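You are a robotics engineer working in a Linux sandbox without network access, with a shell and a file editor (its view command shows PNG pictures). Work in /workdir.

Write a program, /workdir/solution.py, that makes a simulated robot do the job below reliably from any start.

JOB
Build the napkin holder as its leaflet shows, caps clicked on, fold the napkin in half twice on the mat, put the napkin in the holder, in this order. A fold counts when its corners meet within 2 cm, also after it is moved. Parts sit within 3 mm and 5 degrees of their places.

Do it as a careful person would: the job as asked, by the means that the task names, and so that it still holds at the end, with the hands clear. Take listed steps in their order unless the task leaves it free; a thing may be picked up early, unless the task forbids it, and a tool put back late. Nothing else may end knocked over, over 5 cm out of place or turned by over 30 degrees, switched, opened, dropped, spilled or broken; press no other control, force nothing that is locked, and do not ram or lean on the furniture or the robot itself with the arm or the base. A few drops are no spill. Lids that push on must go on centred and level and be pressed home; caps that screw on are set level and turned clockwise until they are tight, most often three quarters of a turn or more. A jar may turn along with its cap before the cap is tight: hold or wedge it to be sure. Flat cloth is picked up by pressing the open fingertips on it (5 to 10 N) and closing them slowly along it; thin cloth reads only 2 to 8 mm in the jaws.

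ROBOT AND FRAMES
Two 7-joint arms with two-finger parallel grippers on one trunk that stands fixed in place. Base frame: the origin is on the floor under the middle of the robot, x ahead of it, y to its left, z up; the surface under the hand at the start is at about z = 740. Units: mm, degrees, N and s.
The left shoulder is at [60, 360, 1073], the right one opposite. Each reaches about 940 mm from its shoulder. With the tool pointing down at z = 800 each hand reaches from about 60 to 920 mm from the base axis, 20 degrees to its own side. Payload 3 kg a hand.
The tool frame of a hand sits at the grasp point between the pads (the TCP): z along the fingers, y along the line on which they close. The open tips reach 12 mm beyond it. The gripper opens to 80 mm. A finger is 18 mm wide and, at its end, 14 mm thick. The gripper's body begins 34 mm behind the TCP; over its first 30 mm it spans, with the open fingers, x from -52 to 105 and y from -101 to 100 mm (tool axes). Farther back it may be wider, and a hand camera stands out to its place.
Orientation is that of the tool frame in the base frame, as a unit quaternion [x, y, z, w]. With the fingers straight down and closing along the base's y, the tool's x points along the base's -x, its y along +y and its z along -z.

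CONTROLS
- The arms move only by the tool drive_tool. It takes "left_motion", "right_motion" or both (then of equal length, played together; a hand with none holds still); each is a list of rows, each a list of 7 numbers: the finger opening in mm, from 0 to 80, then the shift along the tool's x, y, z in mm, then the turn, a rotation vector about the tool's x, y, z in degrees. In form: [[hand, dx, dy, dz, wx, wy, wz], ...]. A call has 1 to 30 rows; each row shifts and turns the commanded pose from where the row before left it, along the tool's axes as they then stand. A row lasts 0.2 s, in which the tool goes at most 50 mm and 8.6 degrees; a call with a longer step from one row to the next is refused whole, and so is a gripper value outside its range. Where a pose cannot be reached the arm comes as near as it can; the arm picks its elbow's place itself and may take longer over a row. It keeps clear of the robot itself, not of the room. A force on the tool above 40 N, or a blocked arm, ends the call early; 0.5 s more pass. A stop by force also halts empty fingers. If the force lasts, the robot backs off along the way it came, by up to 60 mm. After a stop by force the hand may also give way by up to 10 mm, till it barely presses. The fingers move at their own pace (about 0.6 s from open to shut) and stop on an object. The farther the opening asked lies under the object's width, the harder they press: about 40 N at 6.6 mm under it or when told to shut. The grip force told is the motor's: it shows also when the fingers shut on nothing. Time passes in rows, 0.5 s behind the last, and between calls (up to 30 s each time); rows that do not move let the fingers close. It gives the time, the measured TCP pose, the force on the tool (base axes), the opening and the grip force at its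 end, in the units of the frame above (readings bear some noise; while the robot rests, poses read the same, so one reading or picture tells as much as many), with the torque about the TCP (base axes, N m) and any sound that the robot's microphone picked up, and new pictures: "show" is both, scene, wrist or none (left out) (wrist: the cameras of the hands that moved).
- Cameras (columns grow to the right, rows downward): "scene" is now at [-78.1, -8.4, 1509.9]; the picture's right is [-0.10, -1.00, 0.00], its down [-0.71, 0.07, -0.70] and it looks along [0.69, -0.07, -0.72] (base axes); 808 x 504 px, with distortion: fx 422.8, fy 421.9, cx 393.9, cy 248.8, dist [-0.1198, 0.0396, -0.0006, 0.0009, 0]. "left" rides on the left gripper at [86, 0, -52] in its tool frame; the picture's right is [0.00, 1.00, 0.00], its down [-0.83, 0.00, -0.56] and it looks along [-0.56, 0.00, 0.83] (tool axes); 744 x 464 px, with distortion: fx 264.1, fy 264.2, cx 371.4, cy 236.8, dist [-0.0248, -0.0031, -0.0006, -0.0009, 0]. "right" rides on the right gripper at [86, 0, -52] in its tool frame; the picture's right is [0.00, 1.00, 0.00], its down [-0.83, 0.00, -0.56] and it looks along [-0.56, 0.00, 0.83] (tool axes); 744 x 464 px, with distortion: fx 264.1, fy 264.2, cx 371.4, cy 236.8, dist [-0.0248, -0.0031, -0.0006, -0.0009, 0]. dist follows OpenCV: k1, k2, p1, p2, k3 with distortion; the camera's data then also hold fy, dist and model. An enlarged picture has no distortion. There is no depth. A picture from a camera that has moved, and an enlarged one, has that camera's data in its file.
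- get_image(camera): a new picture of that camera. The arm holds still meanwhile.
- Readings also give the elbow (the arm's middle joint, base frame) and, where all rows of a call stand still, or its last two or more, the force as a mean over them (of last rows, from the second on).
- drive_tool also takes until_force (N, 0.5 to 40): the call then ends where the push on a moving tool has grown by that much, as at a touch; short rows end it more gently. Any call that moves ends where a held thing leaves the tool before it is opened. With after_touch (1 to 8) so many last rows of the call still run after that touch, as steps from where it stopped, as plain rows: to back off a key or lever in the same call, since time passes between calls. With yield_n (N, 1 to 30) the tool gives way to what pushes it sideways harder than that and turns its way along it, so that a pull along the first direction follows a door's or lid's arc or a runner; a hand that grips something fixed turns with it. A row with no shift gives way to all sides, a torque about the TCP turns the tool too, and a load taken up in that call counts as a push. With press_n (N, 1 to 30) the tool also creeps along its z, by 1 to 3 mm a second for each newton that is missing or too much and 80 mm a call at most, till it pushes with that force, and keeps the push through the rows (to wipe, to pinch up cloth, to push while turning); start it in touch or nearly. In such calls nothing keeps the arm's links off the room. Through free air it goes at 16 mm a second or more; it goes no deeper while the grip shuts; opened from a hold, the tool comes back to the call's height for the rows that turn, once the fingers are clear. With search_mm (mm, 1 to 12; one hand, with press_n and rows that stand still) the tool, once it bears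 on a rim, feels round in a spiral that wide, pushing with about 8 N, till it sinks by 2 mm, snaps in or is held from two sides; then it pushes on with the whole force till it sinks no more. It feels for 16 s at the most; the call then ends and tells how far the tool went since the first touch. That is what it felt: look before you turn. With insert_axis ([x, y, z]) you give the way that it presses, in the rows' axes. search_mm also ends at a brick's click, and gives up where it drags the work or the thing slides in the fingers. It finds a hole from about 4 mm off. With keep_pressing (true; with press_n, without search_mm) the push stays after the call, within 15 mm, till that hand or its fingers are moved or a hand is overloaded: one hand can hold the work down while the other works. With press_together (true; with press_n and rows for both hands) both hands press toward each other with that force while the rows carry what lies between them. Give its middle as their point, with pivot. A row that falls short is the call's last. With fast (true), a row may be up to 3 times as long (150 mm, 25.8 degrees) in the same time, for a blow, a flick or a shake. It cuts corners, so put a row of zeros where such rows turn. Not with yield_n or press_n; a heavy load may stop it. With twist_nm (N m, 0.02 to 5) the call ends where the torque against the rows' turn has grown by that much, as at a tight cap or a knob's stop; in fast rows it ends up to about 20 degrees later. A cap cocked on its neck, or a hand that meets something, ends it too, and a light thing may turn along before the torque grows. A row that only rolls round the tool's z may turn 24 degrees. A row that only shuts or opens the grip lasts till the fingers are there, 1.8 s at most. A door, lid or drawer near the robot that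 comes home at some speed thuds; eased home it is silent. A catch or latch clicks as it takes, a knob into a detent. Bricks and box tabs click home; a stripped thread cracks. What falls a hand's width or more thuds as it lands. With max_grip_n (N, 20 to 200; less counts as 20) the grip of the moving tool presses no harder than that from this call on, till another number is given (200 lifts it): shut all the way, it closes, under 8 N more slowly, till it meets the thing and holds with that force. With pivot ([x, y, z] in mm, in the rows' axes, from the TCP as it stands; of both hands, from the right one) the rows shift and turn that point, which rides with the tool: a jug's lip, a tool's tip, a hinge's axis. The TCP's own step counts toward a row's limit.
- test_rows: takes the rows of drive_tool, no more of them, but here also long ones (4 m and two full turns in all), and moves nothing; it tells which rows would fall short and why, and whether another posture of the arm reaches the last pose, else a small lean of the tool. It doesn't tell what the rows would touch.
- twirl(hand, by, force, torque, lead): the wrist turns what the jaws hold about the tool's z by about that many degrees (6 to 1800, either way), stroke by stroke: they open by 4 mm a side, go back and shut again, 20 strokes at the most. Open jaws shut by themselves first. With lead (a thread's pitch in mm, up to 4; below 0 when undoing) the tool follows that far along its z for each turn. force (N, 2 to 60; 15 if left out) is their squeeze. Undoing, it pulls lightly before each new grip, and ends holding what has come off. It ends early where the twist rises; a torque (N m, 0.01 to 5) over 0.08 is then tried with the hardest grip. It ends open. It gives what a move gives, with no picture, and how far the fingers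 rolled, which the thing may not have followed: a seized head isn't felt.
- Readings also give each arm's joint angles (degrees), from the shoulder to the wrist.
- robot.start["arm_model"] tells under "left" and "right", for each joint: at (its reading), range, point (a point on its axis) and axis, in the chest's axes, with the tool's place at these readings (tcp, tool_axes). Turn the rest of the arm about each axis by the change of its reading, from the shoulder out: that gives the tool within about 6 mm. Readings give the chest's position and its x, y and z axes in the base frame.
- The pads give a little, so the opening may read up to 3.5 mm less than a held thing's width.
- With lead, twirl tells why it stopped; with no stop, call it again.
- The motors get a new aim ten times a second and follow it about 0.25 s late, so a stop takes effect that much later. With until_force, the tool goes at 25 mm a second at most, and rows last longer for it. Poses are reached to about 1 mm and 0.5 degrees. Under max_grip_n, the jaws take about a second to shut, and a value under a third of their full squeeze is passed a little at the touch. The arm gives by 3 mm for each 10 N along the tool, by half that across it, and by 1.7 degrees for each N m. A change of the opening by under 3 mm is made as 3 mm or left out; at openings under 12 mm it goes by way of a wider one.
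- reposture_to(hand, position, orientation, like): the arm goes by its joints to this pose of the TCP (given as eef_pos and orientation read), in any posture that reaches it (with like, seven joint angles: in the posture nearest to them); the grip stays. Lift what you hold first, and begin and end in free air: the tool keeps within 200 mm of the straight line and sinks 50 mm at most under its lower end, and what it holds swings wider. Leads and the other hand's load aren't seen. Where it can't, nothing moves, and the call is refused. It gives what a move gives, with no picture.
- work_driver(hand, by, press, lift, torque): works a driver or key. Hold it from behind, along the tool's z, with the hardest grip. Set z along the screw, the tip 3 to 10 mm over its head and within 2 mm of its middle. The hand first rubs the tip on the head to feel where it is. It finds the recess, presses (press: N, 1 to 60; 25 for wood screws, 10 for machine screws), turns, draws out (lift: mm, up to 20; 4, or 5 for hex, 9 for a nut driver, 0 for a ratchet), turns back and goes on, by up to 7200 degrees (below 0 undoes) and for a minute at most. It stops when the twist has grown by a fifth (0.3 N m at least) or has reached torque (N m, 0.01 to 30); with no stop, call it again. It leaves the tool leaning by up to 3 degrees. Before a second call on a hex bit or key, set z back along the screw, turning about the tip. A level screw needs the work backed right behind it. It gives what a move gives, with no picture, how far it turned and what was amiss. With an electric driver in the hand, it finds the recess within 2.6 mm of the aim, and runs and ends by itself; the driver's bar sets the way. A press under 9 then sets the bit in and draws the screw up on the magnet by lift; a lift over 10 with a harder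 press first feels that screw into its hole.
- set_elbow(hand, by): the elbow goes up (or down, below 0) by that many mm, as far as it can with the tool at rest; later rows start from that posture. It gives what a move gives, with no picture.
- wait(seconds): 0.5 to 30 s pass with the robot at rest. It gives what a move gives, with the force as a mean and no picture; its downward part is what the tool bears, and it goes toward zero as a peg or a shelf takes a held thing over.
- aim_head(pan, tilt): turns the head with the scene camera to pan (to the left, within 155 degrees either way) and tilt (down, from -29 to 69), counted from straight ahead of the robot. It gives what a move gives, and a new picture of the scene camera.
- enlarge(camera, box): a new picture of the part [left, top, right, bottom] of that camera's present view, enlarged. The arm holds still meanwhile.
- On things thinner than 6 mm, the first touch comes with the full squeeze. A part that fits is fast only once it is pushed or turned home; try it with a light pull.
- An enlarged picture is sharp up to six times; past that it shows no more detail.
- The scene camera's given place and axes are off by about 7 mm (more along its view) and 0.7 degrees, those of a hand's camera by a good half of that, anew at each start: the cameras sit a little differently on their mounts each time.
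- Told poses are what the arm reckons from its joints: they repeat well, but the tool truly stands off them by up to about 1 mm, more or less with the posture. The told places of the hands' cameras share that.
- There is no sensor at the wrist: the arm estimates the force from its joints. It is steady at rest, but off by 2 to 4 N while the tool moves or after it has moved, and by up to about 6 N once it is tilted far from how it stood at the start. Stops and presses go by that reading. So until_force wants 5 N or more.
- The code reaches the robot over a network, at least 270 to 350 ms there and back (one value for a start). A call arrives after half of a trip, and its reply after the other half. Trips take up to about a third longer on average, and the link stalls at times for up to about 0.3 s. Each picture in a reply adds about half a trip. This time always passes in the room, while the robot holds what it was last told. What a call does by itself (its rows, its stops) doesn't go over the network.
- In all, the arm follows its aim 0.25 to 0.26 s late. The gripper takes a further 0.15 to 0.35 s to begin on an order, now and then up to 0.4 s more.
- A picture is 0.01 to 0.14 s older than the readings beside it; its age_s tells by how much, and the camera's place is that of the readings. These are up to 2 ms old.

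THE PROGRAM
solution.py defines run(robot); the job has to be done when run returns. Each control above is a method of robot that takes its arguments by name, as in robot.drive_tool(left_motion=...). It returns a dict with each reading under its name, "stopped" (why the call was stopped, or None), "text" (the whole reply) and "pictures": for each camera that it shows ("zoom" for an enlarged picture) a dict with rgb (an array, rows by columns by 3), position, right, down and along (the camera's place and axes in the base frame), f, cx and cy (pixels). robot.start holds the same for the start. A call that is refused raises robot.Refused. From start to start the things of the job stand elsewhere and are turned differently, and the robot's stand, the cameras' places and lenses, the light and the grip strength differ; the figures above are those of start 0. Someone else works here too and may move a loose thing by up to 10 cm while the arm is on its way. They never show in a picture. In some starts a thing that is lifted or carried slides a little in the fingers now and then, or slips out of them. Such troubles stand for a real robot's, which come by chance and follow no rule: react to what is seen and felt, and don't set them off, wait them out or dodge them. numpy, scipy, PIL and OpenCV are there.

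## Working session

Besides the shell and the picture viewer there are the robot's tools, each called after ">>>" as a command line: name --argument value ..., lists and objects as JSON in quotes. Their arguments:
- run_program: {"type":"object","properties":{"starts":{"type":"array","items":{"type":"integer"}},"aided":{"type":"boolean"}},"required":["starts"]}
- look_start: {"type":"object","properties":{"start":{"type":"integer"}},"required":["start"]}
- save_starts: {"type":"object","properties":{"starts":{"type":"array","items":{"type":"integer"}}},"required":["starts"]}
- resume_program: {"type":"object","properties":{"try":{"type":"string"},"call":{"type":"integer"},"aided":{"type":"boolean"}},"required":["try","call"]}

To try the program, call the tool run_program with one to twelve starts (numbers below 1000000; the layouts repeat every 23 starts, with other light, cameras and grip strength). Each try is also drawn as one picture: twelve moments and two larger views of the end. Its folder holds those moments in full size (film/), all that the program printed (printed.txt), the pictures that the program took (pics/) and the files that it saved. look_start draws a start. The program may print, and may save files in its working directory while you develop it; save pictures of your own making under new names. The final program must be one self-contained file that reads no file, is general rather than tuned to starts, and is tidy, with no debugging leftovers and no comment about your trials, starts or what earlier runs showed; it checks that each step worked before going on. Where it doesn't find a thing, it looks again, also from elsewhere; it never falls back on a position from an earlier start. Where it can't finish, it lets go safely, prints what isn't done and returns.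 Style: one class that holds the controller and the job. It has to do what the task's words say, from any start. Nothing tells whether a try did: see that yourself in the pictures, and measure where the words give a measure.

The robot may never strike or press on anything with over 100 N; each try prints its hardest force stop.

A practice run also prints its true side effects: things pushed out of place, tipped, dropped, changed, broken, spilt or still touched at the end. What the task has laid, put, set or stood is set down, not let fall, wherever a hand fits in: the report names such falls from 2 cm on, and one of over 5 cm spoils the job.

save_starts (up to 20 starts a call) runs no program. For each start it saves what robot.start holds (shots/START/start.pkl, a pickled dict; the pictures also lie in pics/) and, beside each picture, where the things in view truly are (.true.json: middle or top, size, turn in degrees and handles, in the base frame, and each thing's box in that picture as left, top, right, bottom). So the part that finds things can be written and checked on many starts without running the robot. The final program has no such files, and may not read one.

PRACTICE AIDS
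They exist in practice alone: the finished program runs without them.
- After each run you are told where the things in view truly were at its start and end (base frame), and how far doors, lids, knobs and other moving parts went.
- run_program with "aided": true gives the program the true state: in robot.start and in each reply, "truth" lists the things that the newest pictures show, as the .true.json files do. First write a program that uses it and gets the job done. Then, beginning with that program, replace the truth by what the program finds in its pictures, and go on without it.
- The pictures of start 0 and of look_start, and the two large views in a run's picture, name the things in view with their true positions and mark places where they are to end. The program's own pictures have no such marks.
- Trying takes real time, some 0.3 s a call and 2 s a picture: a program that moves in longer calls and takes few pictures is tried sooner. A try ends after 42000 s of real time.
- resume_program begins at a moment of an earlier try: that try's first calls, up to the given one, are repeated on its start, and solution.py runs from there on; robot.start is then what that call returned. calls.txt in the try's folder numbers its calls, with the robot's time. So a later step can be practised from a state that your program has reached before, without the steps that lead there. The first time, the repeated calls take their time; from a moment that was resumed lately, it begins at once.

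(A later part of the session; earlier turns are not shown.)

```bash
cd /workdir; wc -l src/*.py; cat src/00_head.py src/10_geo.py src/20_cam.py src/25_models.py
```

```text
   39 src/00_head.py
  127 src/10_geo.py
   91 src/20_cam.py
  244 src/25_models.py
  240 src/27_find.py
  137 src/28_arm.py
  399 src/30_job.py
  279 src/32_build.py
  342 src/34_napkin.py
   25 src/39_run.py
 1923 total
"""Builds the napkin holder, folds the napkin twice on the mat and lays it in the holder."""
import contextlib
import functools
import itertools

import cv2
import numpy as np
from scipy import ndimage
from scipy.spatial.transform import Rotation

HANDS = ('left', 'right')
SIDE = {'left': 1, 'right': -1}
DOWN = np.diag([-1.0, 1.0, -1.0])
TABLE, TABLE_FRONT, MAT_HALF = 740.0, 285.0, 205.0

# The kit, in mm. Heights count from the underside of each part.
BASE_HALF, FLOOR, POST_AT, POST_HALF, POST_TOP, PEG_TOP = 123.0, 8.0, 110.1, 12.0, 48.0, 56.0
PANEL_HALF, PANEL_THICK, PANEL_HIGH, RACK_FLOOR = 103.0, 6.0, 39.0, 4.0
CAP_RADIUS, CAP_SIDE, CAP_HIGH = 10.8, 11.0, 20.0

# Colours as (log R/B, log G*G/(R*B)), once the camera's cast is taken out.
COLOURS = {'table': (-0.09, 0.31), 'wood': (0.61, 0.17), 'mat': (0.60, -0.08),
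           'blue': (-0.27, 0.13), 'white': (0.05, 0.01), 'check': (-0.18, -0.09)}

# The arms: limits of reach and wrist turn, and heights of the TCP.
MOST_STRETCH, MOST_TWIST = 705.0, 146.0
TRAVEL, HOVER = 900.0, 835.0

# How far inside the napkin's sides the hands work: on the open side of its first fold, and on any other. Of two
# layers, the fingertips gather the lower one only at the very edge; then they hold them farther in.
GATHERING, HOLDING = (-3.0, 13.0), (12.0, 17.0)
NAPKIN, CREASE_DEPTH = 336.0, 11.0

# The hands lay the hanging napkin down along a path of (ahead, height). It starts shallow, so that the free edges
# trail instead of tucking under. A low drag at the end draws the layers even. The cloth then covers SPAN ahead.
DRAG = ((24, 16), (3, 16), (0, 19))
MAT_PATH = ((255, 178), (238, 161), (180, 145), (140, 124), (92, 86), (50, 48), (34, 22)) + DRAG
HOLDER_PATH = ((140, 185), (162, 178), (158, 162), (118, 146), (86, 120), (54, 84), (28, 46), (14, 22), (3, 16), (0, 19))
SPAN = (-15, 152)


# ---------------------------------------------------------------- geometry

def vec(*values):
    return np.array(values, float)


def at(point, z):
    """The place above or below a point at height z."""
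    return vec(point[0], point[1], z)


def norm(v):
    return np.sqrt(np.square(v).sum(-1))


def unit(v):
    return v / np.maximum(norm(v), 1e-9)[..., None]


def heading(degrees):
    """The level unit vector that points at this angle."""
    return vec(np.cos(np.radians(degrees)), np.sin(np.radians(degrees)), 0)


def bearing(v):
    return np.degrees(np.arctan2(v[1], v[0]))


def wrap(degrees, period=360):
    return (degrees + period / 2) % period - period / 2


def turn(rotvec):
    return cv2.Rodrigues(np.radians(vec(*rotvec)))[0]


def rotvec_of(axes):
    return np.degrees(Rotation.from_matrix(axes).as_rotvec())


def spin(degrees):
    c, s, _ = heading(degrees)
    return np.array([[c, -s, 0], [s, c, 0], [0, 0, 1]])


def frame(origin, axes=np.eye(3)):
    """A 4 x 4 pose."""
    pose = np.eye(4)
    pose[:3, :3], pose[:3, 3] = axes, origin
    return pose


def inverse(pose):
    return frame(-pose[:3, :3].T @ pose[:3, 3], pose[:3, :3].T)


def apply(pose, points):
    return np.asarray(points, float) @ pose[:3, :3].T + pose[:3, 3]


def nudged(pose, step):
    """The pose, shifted by step[:3] and turned by step[3:] in its own axes."""
    return pose @ frame(step[:3], turn(step[3:]))


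def yaw_of(pose):
    return bearing(pose[:, 0])


def tool(point, yaw, lean=0.0, toward=0.0):
    """A tool pose with the fingers down. At yaw 0 the camera is on the robot's side;
    the fingers lean by `lean` degrees toward the bearing `toward`."""
    return frame(point, turn(lean * heading(toward - 90)) @ spin(yaw) @ DOWN)


def yaw_and_lean(pose):
    """Splits a tool pose's orientation into its yaw and the rotation vector of its lean."""
    axis = vec(pose[1, 2], -pose[0, 2], 0)
    lean = unit(axis) * np.degrees(np.arctan2(norm(axis), -pose[2, 2]))
    return yaw_of(turn(-lean) @ pose[:3, :3] @ DOWN), lean


def shifted(pose, shift):
    return frame(pose[:3, 3] + shift, pose[:3, :3])


def raised(pose, z):
    return frame(at(pose[:3, 3], z), pose[:3, :3])


def slide(middle, shift, angle):
    """Motions that shift a thing and turn it about its middle, from none to the whole in eight steps.
    Most of the shift to the side comes late."""
    return [frame(middle + shift * (t, t ** 3, t), spin(angle * t)) @ frame(-middle) for t in np.linspace(0, 1, 9)]


def box(pose, x, y, z):
    """A box that spans these intervals in the given frame: its middle's pose and half sizes."""
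    spans = np.array([x, y, z], float)
    return pose @ frame(spans.mean(1)), np.abs(spans[:, 1] - spans[:, 0]) / 2


def moved_boxes(pose, boxes):
    return [(pose @ middle, half) for middle, half in boxes]


def distance_to_boxes(boxes, points):
    """Signed distance from each point to the nearest box."""
    nearest = np.full(len(points), np.inf)
    for middle, half in boxes:
        excess = np.abs((points - middle[:3, 3]) @ middle[:3, :3]) - half
        nearest = np.minimum(nearest, norm(np.maximum(excess, 0)) + np.minimum(excess.max(1), 0))
    return nearest


def hidden(boxes, eye, points):
    """Whether a box stands between the eye and each point."""
    blocked = np.zeros(len(points), bool)
    for middle, half in boxes:
        start = (eye - middle[:3, 3]) @ middle[:3, :3]
        ray = (points - eye) @ middle[:3, :3] + 1e-9
        one, other = (-half - start) / ray, (half - start) / ray
        enter, leave = np.minimum(one, other).max(1), np.maximum(one, other).min(1)
        blocked |= (enter < leave) & (enter < 1) & (leave > 0)
    return blocked


# ---------------------------------------------------------------- pictures

def camera_pose(picture):
    axes = np.c_[picture['right'], picture['down'], picture['along']]
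    return frame(picture['position'], Rotation.from_matrix(axes).as_matrix())


def project(view, points, camera=None):
    """Pixels of base-frame points; points outside the lens's field get pixels far off."""
    local = apply(inverse(view['camera'] if camera is None else camera), points)
    depth = np.maximum(local[..., 2], 1e-3)
    x, y = local[..., 0] / depth, local[..., 1] / depth
    r2 = np.minimum(x * x + y * y, 4.0)
    k1, k2, p1, p2, k3 = view.get('dist', np.zeros(5))
    radial = 1 + r2 * (k1 + r2 * (k2 + r2 * k3))
    u = x * radial + 2 * p1 * x * y + p2 * (r2 + 2 * x * x)
    v = y * radial + 2 * p2 * x * y + p1 * (r2 + 2 * y * y)
    pixels = np.stack([view['f'] * u + view['cx'], view.get('fy', view['f']) * v + view['cy']], -1) - 0.5
    return np.where(r2[..., None] < 4.0, pixels, -1e4)


def inside(view, pixels, margin=0):
    height, width = view['rgb'].shape[:2]
    return ((pixels >= margin) & (pixels <= vec(width - 1, height - 1) - margin)).all(-1)


def sample(image, pixels):
    """Bilinear samples of an image at a two-dimensional array of pixels."""
    return cv2.remap(image, pixels.astype(np.float32), None, cv2.INTER_LINEAR, borderMode=cv2.BORDER_REPLICATE)


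def tints(rgb):
    """Per pixel: log R/B, log G*G/(R*B) and the log of the brightness."""
    red, green, blue = cv2.split(np.log(cv2.GaussianBlur(rgb.astype(np.float32), (0, 0), 0.7) + 4))
    return cv2.merge([red - blue, 2 * green - red - blue, (red + green + blue) / 3])


def colour_cast(tint, cast):
    """Improves a guess of the camera's colour cast by the table's colour, if enough of it shows."""
    colours = tint[::4, ::4, :2].reshape(-1, 2) - COLOURS['table']
    for radius in (0.25, 0.12, 0.08):
        table = norm((colours - cast) * (1, 1.6)) < radius
        if table.mean() < 0.08:
            break
        cast = np.median(colours[table], axis=0)
    return cast


def has_colour(tint, *names):
    """Where the nearest of the known colours is one of these."""
    distances = np.stack([norm(tint[..., :2] - np.float32(c)) for c in COLOURS.values()], -1)
    return np.isin(distances.argmin(-1), [list(COLOURS).index(name) for name in names])


def plan(view, z, middle, half, step):
    """The view as seen from straight above, for things at height z:
    the places of its cells, their tints, and which of them the camera sees."""
    xs, ys = (np.arange(m - h, m + h, step) for m, h in zip(middle, np.broadcast_to(half, 2)))
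    places = np.stack(np.broadcast_arrays(xs[:, None], ys[None], z), -1)
    pixels = project(view, places)
    seen = inside(view, pixels, 2) & (sample(view['covered'], pixels) < 0.5)
    return places, sample(view['tint'], pixels), seen


def masked(view, boxes):
    """The view without the part of the picture that these boxes fill."""
    mask = view['covered'].copy()
    grid = np.array(list(itertools.product(np.linspace(-1, 1, 9), repeat=3)))
    for middle, half in boxes:
        pixels = project(view, apply(middle, grid * half))
        pixels = pixels[pixels[:, 0] > -1e4]
        if len(pixels):
            cv2.fillConvexPoly(mask, cv2.convexHull(pixels.astype(np.int32)), 1)
    return dict(view, covered=mask)


def peaks(score, least, apart):
    """Indices of the local maxima above a threshold, best first."""
    found = np.argwhere((score == ndimage.maximum_filter(score, 5)) & (score > least))
    kept = []
    for index in sorted(map(tuple, found), key=lambda i: -score[i]):
        if all(norm(np.subtract(index, other)) > apart for other in kept):
            kept.append(index)
    return kept


def distinct(poses, apart):
    """The poses without those that lie close to an earlier one."""
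    return [pose for k, pose in enumerate(poses) if all(norm(pose[:2, 3] - other[:2, 3]) > apart for other in poses[:k])]


# ---------------------------------------------------------------- shapes

def finger_boxes(opening):
    gap = opening / 2
    return [box(np.eye(4), x, (side * gap, side * (gap + thick)), z) for side in (1, -1)
            for x, thick, z in (((-9, 9), 14, (2, 12)), ((-10, 10), 20, (-13, 2)), ((-11, 11), 26, (-34, -13)))]


def hand_boxes(opening):
    """Fingers, body, camera and wrist in the tool's frame."""
    origin = np.eye(4)
    camera = frame((90, 0, -63), turn((0, -34, 0)))
    return finger_boxes(opening) + [
        box(origin, (-22, 22), (-101, 101), (-60, -34)), box(origin, (-32, 32), (-104, 104), (-100, -60)),
        box(origin, (-52, 0), (-18, 18), (-80, -41)), box(camera, (-15, 15), (-22, 22), (-14, 14)),
        box(origin, (0, 85), (-15, 15), (-95, -62)), box(origin, (-46, 46), (-46, 46), (-260, -100))]


def grown(boxes, margin):
    return [(middle, half + margin) for middle, half in boxes]


ENDS = (np.eye(4), frame((0, 0, 0), spin(180)))
ON_ITS_SIDE = frame((-CAP_HIGH / 2, 0, CAP_RADIUS), turn((0, 90, 0)))


def post_frame(corner):
    """A post's place on the holder, with x and y pointing outward."""
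    return frame((0, 0, 0), spin(90 * corner)) @ frame((POST_AT, POST_AT, 0))


def slot_frame(side):
    """Where a seated panel stands on the holder, with x along it."""
    return frame((0, 0, 0), spin(90 * side)) @ frame((POST_AT, 0, FLOOR), spin(90))


def prism_edges(pose, corners, bottom, top):
    ring = list(zip(corners, corners[1:] + corners[:1]))
    edges = [((*a, z), (*b, z)) for a, b in ring for z in (bottom, top)] + [((*a, bottom), (*a, top)) for a in corners]
    return [apply(pose, edge) for edge in edges]


def rectangle(x, y):
    return [(x, y), (-x, y), (-x, -y), (x, -y)]


def panel_box(pose):
    return box(pose, (-PANEL_HALF, PANEL_HALF), (-PANEL_THICK / 2, PANEL_THICK / 2), (0, PANEL_HIGH))


def cap_box(pose):
    return box(pose, (-CAP_RADIUS, CAP_RADIUS), (-CAP_RADIUS, CAP_RADIUS), (0, CAP_HIGH))


def cap_frame(corner):
    return post_frame(corner) @ frame((0, 0, POST_TOP))


def holder_boxes():
    boxes = [box(np.eye(4), (-BASE_HALF, BASE_HALF), (-BASE_HALF, BASE_HALF), (0, FLOOR))]
    for corner in range(4):
        boxes += [box(post_frame(corner), x, y, (0, POST_TOP)) for x, y in (
            ((-6, 12), (-6, 12)), ((-12, 0), (3.5, 12)), ((3.5, 12), (-12, 0)), ((-12, -3.5), (-12, -3.5)))]
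        boxes.append(box(post_frame(corner), (-2.7, 2.7), (-2.7, 2.7), (0, PEG_TOP)))
    return boxes


def edge_outline(edges, solids, covers=()):
    """An outline function for straight edges: eye -> visible points and their directions."""
    points, directions = [], []
    for a, b in edges:
        length = norm(b - a)
        count = max(1, round(length ** 0.7 / 1.3))
        points += [a + (b - a) * t for t in np.linspace(1.5, length - 1.5, count + 2)[1:-1] / length]
        directions += [unit(b - a)] * count
    points, directions = np.array(points), np.array(directions)
    blockers = grown(solids, -0.15) + list(covers)

    def outline(eye):
        visible = ~hidden(blockers, eye, points)
        return points[visible], directions[visible]
    return outline


def holder_outline(sides=(), corners=()):
    """The holder's edges that show with panels on these sides and caps on these corners."""
    post = [(12, 12), (-12, 12), (-12, 3.5), (-6, 3.5), (-6, -3.5), (-12, -3.5),
            (-12, -12), (-3.5, -12), (-3.5, -6), (3.5, -6), (3.5, -12), (12, -12)]
    edges, inner = [], POST_AT - POST_HALF
    for k in range(4):
        edges += [edge for edge in prism_edges(post_frame(k), post, FLOOR, POST_TOP) if edge[:, 2].max() > FLOOR]
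        side = frame((0, 0, 0), spin(90 * k))
        edges += [apply(side, [(BASE_HALF, -half, z), (BASE_HALF, half, z)]) for half, z in ((BASE_HALF, 0), (inner, FLOOR))]
    for k, y in itertools.product(sides, (-PANEL_THICK / 2, PANEL_THICK / 2)):
        edges.append(apply(slot_frame(k), [(-inner, y, PANEL_HIGH + 0.01), (inner, y, PANEL_HIGH + 0.01)]))
    covers = grown([panel_box(slot_frame(k)) for k in sides], (0.7, 0.7, 0)) + [cap_box(cap_frame(k)) for k in corners]
    return edge_outline(edges, holder_boxes(), covers)


def panel_outline(whole=False):
    """The edges of a panel's top face, or of all of it; the short ones count four times."""
    edges = prism_edges(np.eye(4), rectangle(PANEL_HALF, PANEL_THICK / 2), 0, PANEL_HIGH)
    edges = [edge for edge in edges if whole or edge[:, 2].min() > 0]
    return edge_outline(edges + [edge for edge in edges if norm(edge[1] - edge[0]) < 10] * 3, [panel_box(np.eye(4))])


def pad_outline(opening):
    """The tip and the back of the dark pads, on the camera's side of the fingers."""
    edges = []
    for side in (1, -1):
        corner = vec(8.9, side * (opening / 2 + 9.3), 9.2)
        edges += [np.array([corner, corner - (0, 0, 14)]), np.array([corner, corner - (0, side * 9, 0)])] * 6
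    return edge_outline(edges, [])


def cap_outline(eye):
    """A cap's silhouette: a short cylinder under a dome."""
    rings = [(CAP_RADIUS, z) for z in np.linspace(0, CAP_SIDE, 5)[:-1]]
    rings += [(CAP_RADIUS * c, CAP_SIDE + (CAP_HIGH - CAP_SIDE) * s) for c, s, _ in map(heading, range(0, 91, 6))]
    circle = np.array([heading(a) for a in range(0, 360, 6)])
    points = np.concatenate([circle * radius + (0, 0, z) for radius, z in rings])
    axes = Rotation.align_vectors([unit(vec(0, 0, 10) - eye)], [(0, 0, 1)])[0].as_matrix()
    local = (points - eye) @ axes
    hull = points[cv2.convexHull(np.float32(local[:, :2] / local[:, 2:] * 1000), returnPoints=False)[:, 0]]
    hull = np.vstack([hull, hull[:1]])
    along = np.r_[0, np.cumsum(norm(np.diff(hull, axis=0)))]
    even = np.stack([np.interp(np.linspace(0, along[-1], 61)[:-1], along, hull[:, k]) for k in range(3)], -1)
    return even, unit(np.roll(even, -1, 0) - np.roll(even, 1, 0))


def lying_cap_outline(eye):
    """The silhouette of a cap on its side, in a frame on the ground with x toward the dome."""
    points, directions = cap_outline(apply(inverse(ON_ITS_SIDE), eye))
    return apply(ON_ITS_SIDE, points), directions @ ON_ITS_SIDE[:3, :3].T


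# ---------------------------------------------------------------- fitting shapes to pictures

def edge_profiles(view, outline, pose, reach):
    """Along the normals of a shape's visible outline: how sharply the colour changes within `reach` pixels.
    `pose` is the shape's place in the camera's frame."""
    points, directions = outline(inverse(pose)[:3, 3])
    pixels = project(view, apply(pose, points), np.eye(4))
    tangents = project(view, apply(pose, points + 0.5 * directions), np.eye(4)) - pixels
    usable = inside(view, pixels, 4) & (norm(tangents) > 0.05) & (norm(tangents) < 10)
    usable[usable] = view['covered'][tuple(np.round(pixels[usable, ::-1]).astype(int).T)] < 0.5
    points, pixels, tangents = points[usable], pixels[usable], unit(tangents[usable])
    normals = tangents[:, ::-1] * (1, -1)
    offsets = np.arange(-reach, reach + 0.1, 0.5)
    if not len(points):
        return points, pixels, normals, offsets, np.zeros((0, len(offsets)))
    lines = pixels[:, None] + normals[:, None] * np.r_[-reach - 0.5, offsets, reach + 0.5][:, None]
    colours = sum(sample(view['smooth'], lines + tangents[:, None] * k) for k in (-1, 0, 1)) / 3
    return points, pixels, normals, offsets, norm(colours[:, 2:] - colours[:, :-2])


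def normal_shifts(view, place, params, points, normals):
    """How far each point moves along its normal, in pixels, per unit of each parameter."""
    here = project(view, apply(place(view, params), points), np.eye(4))
    return np.stack([((project(view, apply(place(view, params + step), points), np.eye(4)) - here) * normals).sum(1) / 0.01
                     for step in np.eye(len(params)) * 0.01], -1)


def sweep(view, outline, place, params, spans):
    """The best of a grid of parameters within the spans, by the edges that the outline then lies on."""
    points, _, normals, offsets, edges = edge_profiles(view, outline, place(view, params), 40)
    if len(points) < 10:
        return params
    edges = ndimage.maximum_filter1d(np.tanh(edges / 15), 3, axis=1)
    shifts = normal_shifts(view, place, params, points, normals)
    counts = np.clip(np.ceil(spans * np.percentile(np.abs(shifts), 80, axis=0) / 2), 0, 8).astype(int)
    grid = np.array(list(itertools.product(*(np.linspace(-s, s, 2 * n + 1) * (n > 0) for s, n in zip(spans, counts)))))
    index = np.clip(np.round((grid @ shifts.T - offsets[0]) * 2), 0, len(offsets) - 1).astype(int)
    return params + grid[edges[np.arange(len(points)), index].sum(1).argmax()]


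def fit(sightings, params, prior, spread):
    """Moves outlines onto the edges in pictures. A sighting is (view, outline, place), where place(view, params)
    gives the outline's pose in the camera's frame; the parameters are expected within `spread` of `prior`.
    Returns the parameters and, for the worst sighting, the share of its outline that lies on an edge."""
    params, spread = np.array(params, float), np.array(spread, float)
    for width in (3, 2.5, 2, 1.5, 1.2, 1, 1, 1):
        rows, targets, support = [np.diag(1 / spread)], [(prior - params) / spread], []
        for view, outline, place in sightings:
            points, _, normals, offsets, edges = edge_profiles(view, outline, place(view, params), np.ceil(2 * width) + 1)
            if len(points) < 10:
                return params, 0.0
            crest = np.zeros_like(edges)
            crest[:, 1:-1] = edges[:, 1:-1] * (edges[:, 1:-1] >= np.maximum(edges[:, :-2], edges[:, 2:]))
            best = np.clip((np.sqrt(crest) * np.exp(-(offsets / width) ** 2 / 4)).argmax(1), 1, len(offsets) - 2)
            before, top, after = (edges[np.arange(len(best)), best + k] for k in (-1, 0, 1))
            offset = offsets[best] + np.clip(0.25 * (after - before) / (2 * top - before - after + 1e-6), -0.5, 0.5)
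            weight = np.clip((top - 4) / 10, 0, 1) / (1 + (2 * offset / width) ** 2)
            rows.append(normal_shifts(view, place, params, points, normals) * weight[:, None])
            targets.append(offset * weight)
            support.append(np.mean((top > 5) & (np.abs(offset) < 1.2)))
        params = params + np.linalg.lstsq(np.vstack(rows), np.concatenate(targets), rcond=None)[0]
    return params, min(support)


def upright(params):
    """The pose of a thing that stands level: x, y, z and yaw."""
    return frame(params[:3], spin(params[3]))


def levelled(pose, z):
    return frame(at(pose[:3, 3], z), spin(yaw_of(pose)))


def track(view, outline, pose, spans, tilt=0.0):
    """Finds a thing near this pose, within these spans of x, y, z and yaw in its own axes.
    Returns its pose and the share of its outline that the picture bears out."""
    def place(view, step):
        return inverse(view['camera']) @ nudged(pose, step)
    spans = vec(*spans[:3], 0, 0, spans[3])
    step = sweep(view, outline, place, np.zeros(6), spans)
    step = sweep(view, outline, place, step, spans / 3)
    spread = spans / 2 + (0, 0, 0, tilt, tilt, 0) + 1e-3
    step, support = fit([(view, outline, place)], step, step * (1, 1, 0, 0, 0, 1), spread)
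    return nudged(pose, step), support


def calibrate(view, holder, outline):
    """Where a hand's camera truly sits, from a view of the holder that also shows the pads.
    Returns the correction to the camera's pose, the holder's pose and the support."""
    def on_holder(view, params):
        return inverse(nudged(view['camera'], params[:6])) @ holder @ upright(params[6:])

    def on_tool(view, params):
        return inverse(nudged(view['camera'], params[:6])) @ view['tool']

    def mount_for(xy):
        return np.r_[at(xy, TABLE - holder[2, 3]) @ view['camera'][:3, :3], 0, 0, 0]

    holder, _ = track(view, outline, holder, (20, 20, 16, 4))
    bare, pads = dict(view, covered=view['covered'] * 0), pad_outline(view['opening'])
    xy = sweep(bare, pads, lambda view, xy: on_tool(view, mount_for(xy)), np.zeros(2), vec(10, 10))
    params = np.r_[mount_for(xy), np.zeros(4)]
    holder = raised(shifted(holder, at(xy, 0)), TABLE)
    params, support = fit([(view, outline, on_holder), (bare, pads, on_tool)], params, np.zeros(10),
                          (4, 4, 8, 0.5, 0.5, 0.5, 20, 20, 2, 5))
    return params[:6], holder @ upright(params[6:]), support
```

```bash
cd /workdir; cat src/27_find.py src/28_arm.py
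```

```text
# ---------------------------------------------------------------- finding things

def bar_kernel(length, width, yaw, step, offset=(0, 0), radius=None):
    """A filter that averages over a turned rectangle of a plan."""
    cells = np.arange(-round((radius or length * 0.75) / step), round((radius or length * 0.75) / step) + 1) * step
    local = np.stack(np.broadcast_arrays(cells[:, None], cells[None]), -1) @ spin(yaw)[:2, :2] - offset
    weight = np.clip((vec(length, width) / 2 - np.abs(local)) / step + 0.5, 0, 1).prod(-1)
    return np.float32(weight / weight.sum())


def smooth(image, kernel):
    return cv2.filter2D(np.float32(image), -1, kernel, borderType=cv2.BORDER_CONSTANT)


def find_square(places, within, around, side, yaws, least):
    """The pose of the square on a plan that gathers most of one score within it and of another around it."""
    step, best = norm(places[1, 0] - places[0, 0]), (least, None)
    for yaw in yaws:
        inner, outer = (bar_kernel(size, size, yaw, step, radius=0.85 * side) for size in (side, side + 40))
        ring = np.maximum(outer - inner * outer.max() / inner.max(), 0)
        score = smooth(within, inner) + smooth(around, ring / ring.sum())
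        index = np.unravel_index(score.argmax(), score.shape)
        best = max(best, (score[index], frame(at(places[index], TABLE), spin(yaw))), key=lambda pair: pair[0])
    return best[1]


def find_holder(view):
    """The wooden square of the holder's base, roughly, or None."""
    places, tint, seen = plan(view, TABLE + FLOOR, (600, -100), (330, 620), 5)
    wood, ground = has_colour(tint, 'wood') & seen, has_colour(tint, 'table', 'mat') & seen
    return find_square(places, wood * 1.0 - ground, ground * 0.5 - wood, 2 * BASE_HALF, range(-45, 45, 3), 0.35)


def find_mat(view):
    """The mat, which the napkin may cover in part, or None."""
    places, tint, seen = plan(view, TABLE, (700, 200), (380, 560), 4)
    mat, table = has_colour(tint, 'mat') & seen, has_colour(tint, 'table') & seen
    return find_square(places, mat * 2.0 - table, table * 0.5 - mat, 2 * MAT_HALF, range(-6, 7, 2), 0.4)


def napkin_plan(view, middle, half):
    """The places of a plan of the view, which of them the napkin covers, and which of them are seen."""
    places, tint, seen = plan(view, TABLE + 2, middle, half, 1.5)
    labels, count = ndimage.label(ndimage.binary_opening(has_colour(tint, 'white', 'check', 'blue') & seen, iterations=3))
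    checks = np.bincount(labels[has_colour(tint, 'check')], minlength=count + 2)[1:]
    return places, ndimage.binary_fill_holes(labels == 1 + checks.argmax()) & (checks.max() > 200), seen


def sides_of(corners):
    return zip(corners, np.roll(corners, -1, 0))


def has_sides(corners, short, long):
    lengths = sorted(norm(b - a) for a, b in sides_of(corners))
    return np.abs(vec(*lengths) - (short, short, long, long)).max() < 20


def find_napkin(view, middle, half):
    """The four corners of the napkin's outline, counterclockwise, and the share of its rim that lies on
    straight sides between them. None if the view doesn't show all four sides."""
    places, cloth, seen = napkin_plan(view, middle, half)
    rim = places[cloth & ~ndimage.binary_erosion(cloth) & ndimage.binary_erosion(seen, iterations=6)]
    if len(rim) < 100:
        return None
    corners = np.c_[cv2.boxPoints(cv2.minAreaRect(np.float32(rim[:, :2]))), np.full(4, TABLE)]
    for tolerance in (25, 12, 6, 4):
        lines, straight = [], np.zeros(len(rim), bool)
        for a, b in sides_of(corners):
            along, aside, _ = apply(inverse(frame(a, spin(bearing(b - a)))), rim).T
            straight |= np.abs(aside) < tolerance
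            near = rim[(np.abs(aside) < tolerance) & (along > tolerance) & (along < norm(b - a) - tolerance)]
            if len(near) < 15:
                return None
            dx, dy, x, y = cv2.fitLine(np.float32(near[:, :2]), cv2.DIST_L1, 0, 0.01, 0.01).ravel()
            lines.append(np.cross((x, y, 1), (dx, dy, 0)))
        meetings = np.cross(np.roll(lines, 1, 0), lines)
        corners[:, :2] = meetings[:, :2] / meetings[:, 2:]
    return corners, straight.mean()


def napkin_lies_at(view, corners):
    """Whether each side of the napkin that lies near a hand's camera is where these corners put it."""
    places, cloth, seen = napkin_plan(view, corners.mean(0)[:2], 260)
    depths = np.array([(places - a) @ heading(bearing(b - a) + 90) for a, b in sides_of(corners)])
    depth = depths.min(0)
    local = apply(inverse(frame(at(view['tool'][:3, 3], TABLE), spin(yaw_of(view['tool'])))), places)
    band = seen & (np.abs(depth) > 7) & (np.abs(depth) < 19) & (norm(local) < 200) & (local[..., 0] > -90)
    sides = [band & (depths.argmin(0) == side) for side in range(4)]
    return all(np.mean(cloth[side] == (depth[side] > 0)) > 0.72 for side in sides if side.sum() > 500)


def cloth_at(view, place, xs, ys):
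    """Whether the napkin shows at each point of a grid in a frame on the table. Where the view is covered,
    it is taken to lie on the frame's negative x side."""
    pixels = project(view, apply(place, np.stack(np.broadcast_arrays(xs[:, None], ys[None], 1.5), -1)))
    return np.where(sample(view['covered'], pixels) > 0.5, xs[:, None] < 0, has_colour(sample(view['tint'], pixels), 'white', 'check', 'blue'))


def edge_offset(view, place, reach):
    """How far along a frame's x axis the napkin's edge lies, if it is within this reach. Else None."""
    xs = np.arange(reach, -reach, -0.5)
    cloth = cloth_at(view, place, xs, np.arange(-10, 11, 2))
    agreement = np.cumsum(1 - 2 * cloth, axis=0) + cloth.sum(0)
    clear = (agreement.max(0) > 0.85 * len(xs)) & cloth[-4] & ~cloth[4]
    return np.median(xs[agreement.argmax(0)][clear]) - 0.25 if clear.mean() > 0.5 else None


def room_under_arch(view):
    """How much of the table shows between the jaws under a raised edge of the napkin, in square mm."""
    under = frame(at(view['tool'][:3, 3], TABLE), spin(yaw_of(view['tool'])))
    return (~cloth_at(dict(view, covered=view['body']), under, np.arange(-14, -3, 0.5) + GATHERING[0], np.arange(-10, 10, 0.5))).sum() / 4


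def grain_runs_along_x(view, holder):
    cells = np.arange(-80.0, 81, 2)
    floor = apply(holder, np.stack(np.broadcast_arrays(cells[:, None], cells[None], FLOOR), -1))
    shade = cv2.GaussianBlur(sample(view['tint'], project(view, floor))[..., 2], (0, 0), 1.5)
    return np.abs(np.diff(shade.mean(0))).mean() > np.abs(np.diff(shade.mean(1))).mean()


def find_panels(view, colour, middle, half):
    """Rough poses of the panels of one colour that stand in the rack: long, thin, bright strips."""
    step = 1.5
    places, tint, seen = plan(view, TABLE + RACK_FLOOR + PANEL_HIGH, middle, half, step)
    light = np.exp(tint[..., 2] - np.median(tint[..., 2][seen])) if seen.any() else seen * 0.0
    image = np.float32(np.where(has_colour(tint, colour), light, 0.4 * np.minimum(light, 1.2)) * seen)
    size = max(image.shape)
    best, best_yaw = np.zeros(image.shape, np.float32), np.zeros(image.shape)
    for yaw in np.arange(-90, 90, 1.5):
        to_turned = cv2.getRotationMatrix2D((image.shape[1] / 2, image.shape[0] / 2), -yaw, 1)
        to_turned[:, 2] += (size - vec(*image.shape[::-1])) / 2
        turned = cv2.blur(cv2.warpAffine(image, to_turned, (size, size)), (3, 1))
        ridge = np.clip(turned - np.maximum(np.roll(turned, 5, 1), np.roll(turned, -5, 1)), -0.2, 0.5)
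        quarter = cv2.blur(ridge, (1, 33))
        score = cv2.blur(ridge, (1, 137)) / 2 + np.min([np.roll(quarter, k, 0) for k in (-50, -17, 17, 50)], 0) / 2
        score = cv2.warpAffine(score, to_turned, image.shape[::-1], flags=cv2.INTER_LINEAR | cv2.WARP_INVERSE_MAP)
        best_yaw[score > best] = yaw
        best = np.maximum(best, score)
    found = []
    for index in peaks(best, 0.16, 4):
        pose = frame(at(places[index], TABLE + RACK_FLOOR), spin(best_yaw[index]))
        if all(np.any(np.abs(apply(inverse(other), pose[:3, 3])[:2]) > (150, 22)) for other in found):
            found.append(pose)
    return found


def coloured_volumes(views, colour, middle):
    """The clouds of places that show this colour from every side that they are seen from, largest first."""
    grid = at(middle, TABLE) + np.stack(np.mgrid[-260:260:4, -260:260:4, -40:110:4], -1)
    votes = np.zeros(grid.shape[:3])
    for view in views:
        pixels = project(view, grid.reshape(len(grid), -1, 3))
        coloured = ndimage.binary_closing(has_colour(view['tint'], colour), iterations=5)
        seen = inside(view, pixels) & (sample(view['covered'], pixels) < 0.5)
        votes += (seen * np.where(sample(np.float32(coloured), pixels) > 0.3, 1, -9)).reshape(votes.shape)
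    labels, _ = ndimage.label(votes > 1)
    sizes = np.bincount(labels.ravel())[1:]
    return [grid[labels == k + 1] for k in np.argsort(-sizes)[:6] if sizes[k] > 200]


def find_fallen_panel(views, colour, middle):
    """The pose of a panel however it lies, from views of it from several sides, or None."""
    outline, best = panel_outline(whole=True), (0.6, None)
    for cloud in coloured_volumes(views, colour, middle):
        along = np.linalg.eigh(np.cov(cloud.T))[1][:, -1]
        ends = np.percentile((cloud - cloud.mean(0)) @ along, (1, 99))
        if not 130 < ends[1] - ends[0] < 280:
            continue
        axes = spin(bearing(along)) @ turn((0, -np.degrees(np.arcsin(along[2])), 0))
        for roll, shift in itertools.product(range(-90, 90, 22), {ends[0] + 100, ends[1] - 100}):
            guess = frame(cloud.mean(0) + shift * along, axes @ turn((roll, 0, 0)))

            def place(view, step):
                return inverse(view['camera']) @ nudged(guess, step) @ frame((0, 0, -PANEL_HIGH / 2))
            step = np.zeros(6)
            for _ in range(2):
                step, support = fit([(view, outline, place) for view in views], step, step, (10, 10, 10, 10, 3, 3))
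            best = max(best, (support, nudged(guess, step)), key=lambda pair: pair[0])
    if best[1] is None:
        return None
    flat = abs(best[1][2, 1]) > 0.7
    upside_down = scarf_is_low(views, best[1]) if flat and colour == 'blue' else best[1][2, 2] < 0
    return best[1] @ frame((0, 0, 0), turn((180 * upside_down, 0, 0))) @ frame((0, 0, -PANEL_HIGH / 2))


def scarf_is_low(views, middle):
    """Whether the penguin's red scarf shows below the middle of the lettered panel that lies at this pose."""
    face = np.sign(middle[2, 1]) * PANEL_THICK / 2
    patch = apply(middle, [[(x, face, z) for x in range(-7, 8)] for z in (-8, -7, -6, -5, 5, 6, 7, 8)])
    redness = sum(sample(view['tint'], project(view, patch)) @ (1, -1, 0) for view in views)
    return redness[:4].sum() > redness[4:].sum()


def find_caps(view, middle, half):
    """Rough places of round white things of a cap's size on the table."""
    step = 1.5
    places, tint, seen = plan(view, TABLE + CAP_HIGH / 2, middle, half, step)
    white = has_colour(tint, 'white', 'check') & seen
    cells = np.arange(-16, 17) * step
    radius = np.hypot(cells[:, None], cells[None])
    core, ring = np.float32(radius < 9), np.float32((radius > 16) & (radius < 22))
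    score = smooth(white, core / core.sum()) - smooth(white | ~seen, ring / ring.sum())
    score = cv2.GaussianBlur(score, (0, 0), 1.5)
    return [places[index] for index in peaks(score, 0.4, 18 / step)]


def find_leaflet(view, beyond):
    """The foot of what stands behind the work, as a frame with x pointing away from the robot, or None."""
    step = 2
    places, tint, seen = plan(view, TABLE, (beyond[0] + 170, beyond[1]), (170, 200), step)
    standing = ndimage.minimum_filter1d(~has_colour(tint, 'table', 'mat') & seen, 25, axis=0, origin=-12)
    first = standing.argmax(0)
    columns = np.flatnonzero(standing.any(0) & has_colour(tint[first - 4, np.arange(len(first))], 'table') & (first > 4))
    feet = places[first[columns], columns]
    if len(feet) < 30:
        return None
    feet = feet[np.abs(feet[:, 0] - np.median(feet[:, 0])) < 6]
    if len(feet) < 20:
        return None
    slope = np.clip(np.polyfit(feet[:, 1], feet[:, 0], 1)[0], -0.05, 0.05)
    return frame(feet.mean(0), spin(-np.degrees(slope)))


def panel_colour(view, pose):
    """Whether the top of the panel at this pose is blue or white; None if neither."""
    strip = apply(pose, [[(x, 0, PANEL_HIGH) for x in np.linspace(-95, 95, 40)]])
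    pixels = project(view, strip)
    seen = inside(view, pixels, 2) & (sample(view['covered'], pixels) < 0.5)
    tint = sample(view['tint'], pixels)[seen]
    return next((name for name in ('blue', 'white') if len(tint) > 8 and has_colour(tint, name).mean() > 0.6), None)


def stands_out_white(view, pose):
    """How much whiter it is within a cap's outline than just around it."""
    rim = project(view, apply(pose, cap_outline(apply(inverse(pose), view['camera'][:3, 3]))[0]))
    rings = rim.mean(0) + (rim - rim.mean(0)) * vec(0.3, 0.7, 1.3, 1.5)[:, None, None]
    white = has_colour(sample(view['tint'], rings), 'white', 'check')
    return white[:2].mean() - white[2:].mean() if inside(view, rim).all() else 0.0


# ---------------------------------------------------------------- the arms

def shoulder(hand):
    return vec(60, 360 * SIDE[hand], 1073)


def stretch(hand, pose):
    """The distance from the shoulder to the wrist joint with the tool at this pose."""
    fingers = pose[:3, 2]
    back = shoulder(hand) - pose[:3, 3] + 207 * fingers
    return norm(back - 88 * unit(back - (back @ fingers) * fingers))


def twist(hand, pose):
    """How far the wrist's last joint is from the middle of its range at this pose."""
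    return wrap(SIDE[hand] * (yaw_and_lean(pose)[0] - bearing(pose[:3, 3] - shoulder(hand))) + 45)


def strain(hand, pose):
    """A cost that grows as the arm nears its limits."""
    length, turned = stretch(hand, pose), abs(twist(hand, pose))
    if length > MOST_STRETCH or turned > MOST_TWIST:
        return np.inf
    return (max(0, length - 660, 320 - length) / 12) ** 2 + (max(0, turned - 100) / 20) ** 2 + length / 500


def within_reach(hand, pose):
    """The pose, drawn in toward the shoulder as far as needed."""
    while stretch(hand, pose) > MOST_STRETCH - 15:
        pose = shifted(pose, 5 * unit(at(shoulder(hand) - pose[:3, 3], 0)))
    return pose


def leaning(hand, point, yaw):
    """The tool at this point and yaw, leaning no more than the arm needs to reach it."""
    toward = bearing(point - shoulder(hand))
    return next((pose for pose in (tool(point, yaw, lean, toward) for lean in range(45))
                 if stretch(hand, pose) < MOST_STRETCH - 8), tool(point, yaw, 45, toward))


def way_point(hand, pose):
    """A pose as seven numbers that can be blended: position, yaw within the wrist's range, lean."""
    yaw = bearing(pose[:3, 3] - shoulder(hand)) + SIDE[hand] * (twist(hand, pose) - 45)
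    return np.r_[pose[:3, 3], yaw, yaw_and_lean(pose)[1]]


def motion_rows(points, openings):
    """The rows of drive_tool that lead through these way points."""
    poses = [frame(p[:3], turn(p[4:]) @ spin(p[3]) @ DOWN) for p in points]
    steps = [inverse(a) @ b for a, b in zip(poses, poses[1:])]
    return [np.r_[opening, step[:3, 3], rotvec_of(step[:3, :3])].tolist() for opening, step in zip(openings, steps)]


def misfit(one, other):
    """Distance and angle between two poses."""
    step = inverse(one) @ other
    return norm(step[:3, 3]), norm(rotvec_of(step[:3, :3]))


def surface_points(boxes):
    points = [np.zeros((0, 3))]
    for middle, half in boxes:
        axes = [np.linspace(-h, h, 2 + int(h / 4)) for h in half]
        grid = np.stack(np.meshgrid(*axes), -1).reshape(-1, 3)
        points.append(apply(middle, grid[(np.abs(grid) > half - 1e-6).any(1)]))
    return np.concatenate(points)


@functools.lru_cache(maxsize=None)
def room_around_hand(opening):
    """The distance to the hand on a 4 mm grid in the tool's frame, and where that grid begins."""
    grid = np.stack(np.mgrid[-80:133:4, -128:129:4, -260:41:4], -1)
    return distance_to_boxes(hand_boxes(opening), grid.reshape(-1, 3)).reshape(grid.shape[:3]), grid[0, 0, 0]


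def crowding(pose, opening, obstacles):
    """A cost that grows as the hand at this pose nears the obstacles."""
    distances, origin = room_around_hand(opening)
    room = ndimage.map_coordinates(distances, ((apply(inverse(pose), obstacles) - origin) / 4).T, order=1, cval=99).min(initial=99)
    return np.inf if room < 2 else (max(0, 14 - room) / 3) ** 2


def cheapest(options, extra_cost, enough=12):
    """Of (cost, option) pairs, the one that costs least with its extra cost. That is only worked out
    where it can matter, and only till there are enough workable options."""
    best = (np.inf, None)
    for cost, option in sorted(options, key=lambda pair: pair[0]):
        if cost >= best[0] or not enough:
            break
        cost += extra_cost(option)
        enough -= cost < np.inf
        best = min(best, (cost, option), key=lambda pair: pair[0])
    return best


def hand_pair(grip, half, height, ahead=0.0):
    """The tools on either side of a frame on the table, with their cameras outward. One that leans stands higher."""
    poses = {}
    for hand in HANDS:
        pose = leaning(hand, apply(grip, (ahead, SIDE[hand] * half, height)), yaw_of(grip) - 90 * SIDE[hand])
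        poses[hand] = shifted(pose, (0, 0, 0.4 * norm(yaw_and_lean(pose)[1]) * (height < 50)))
    return poses


def pair_distance(grip, half, ahead=0.0):
    """How far from its shoulder the farther hand of such a pair is."""
    return max(norm((apply(grip, (ahead, SIDE[hand] * half, 0)) - shoulder(hand))[:2]) for hand in HANDS)


def arms_cost(poses):
    """A cost that grows as the wrists and forearms, taken as discs seen from above, near each other."""
    along, inward, radii = vec((0, 0, 50), (-88, 0, 55), (-88, 85, 45), (-200, 70, 40), (-300, 0, 60)).T
    discs = []
    for hand, pose in poses.items():
        flange = at(pose[:3, 3] - 207 * pose[:3, 2], 0)
        forearm = frame(flange, spin(bearing(flange - shoulder(hand)) - SIDE[hand] * 20))
        discs.append(apply(forearm, np.c_[along, -SIDE[hand] * inward, 0 * along]))
    room = (norm(discs[0][:, None] - discs[1]) - radii[:, None] - radii).min()
    return np.inf if room < 0 else (max(0, 30 - room) / 8) ** 2


def pair_cost(poses, opening, obstacles):
    return arms_cost(poses) + sum(crowding(pose, opening, obstacles) + strain(hand, pose) / 10 + (norm(yaw_and_lean(pose)[1]) / 12) ** 2
                                  for hand, pose in poses.items())


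def path_cost(release, way, path, half, obstacles):
    """The cost of the worst station as a pair of hands lays the napkin down and opens."""
    return max(pair_cost(hand_pair(release, half, height, way * ahead), 4 if ahead > 0 else 12, obstacles) for ahead, height in path)


def cloth_outline(release, way, half, far=SPAN[1]):
    """About where the napkin lies once it is released."""
    corners = ((SPAN[0], -1), (far, -1), (far, 1), (SPAN[0], 1))
    return apply(release, [(way * ahead, way * side * (half + HOLDING[1]), 0) for ahead, side in corners])
```

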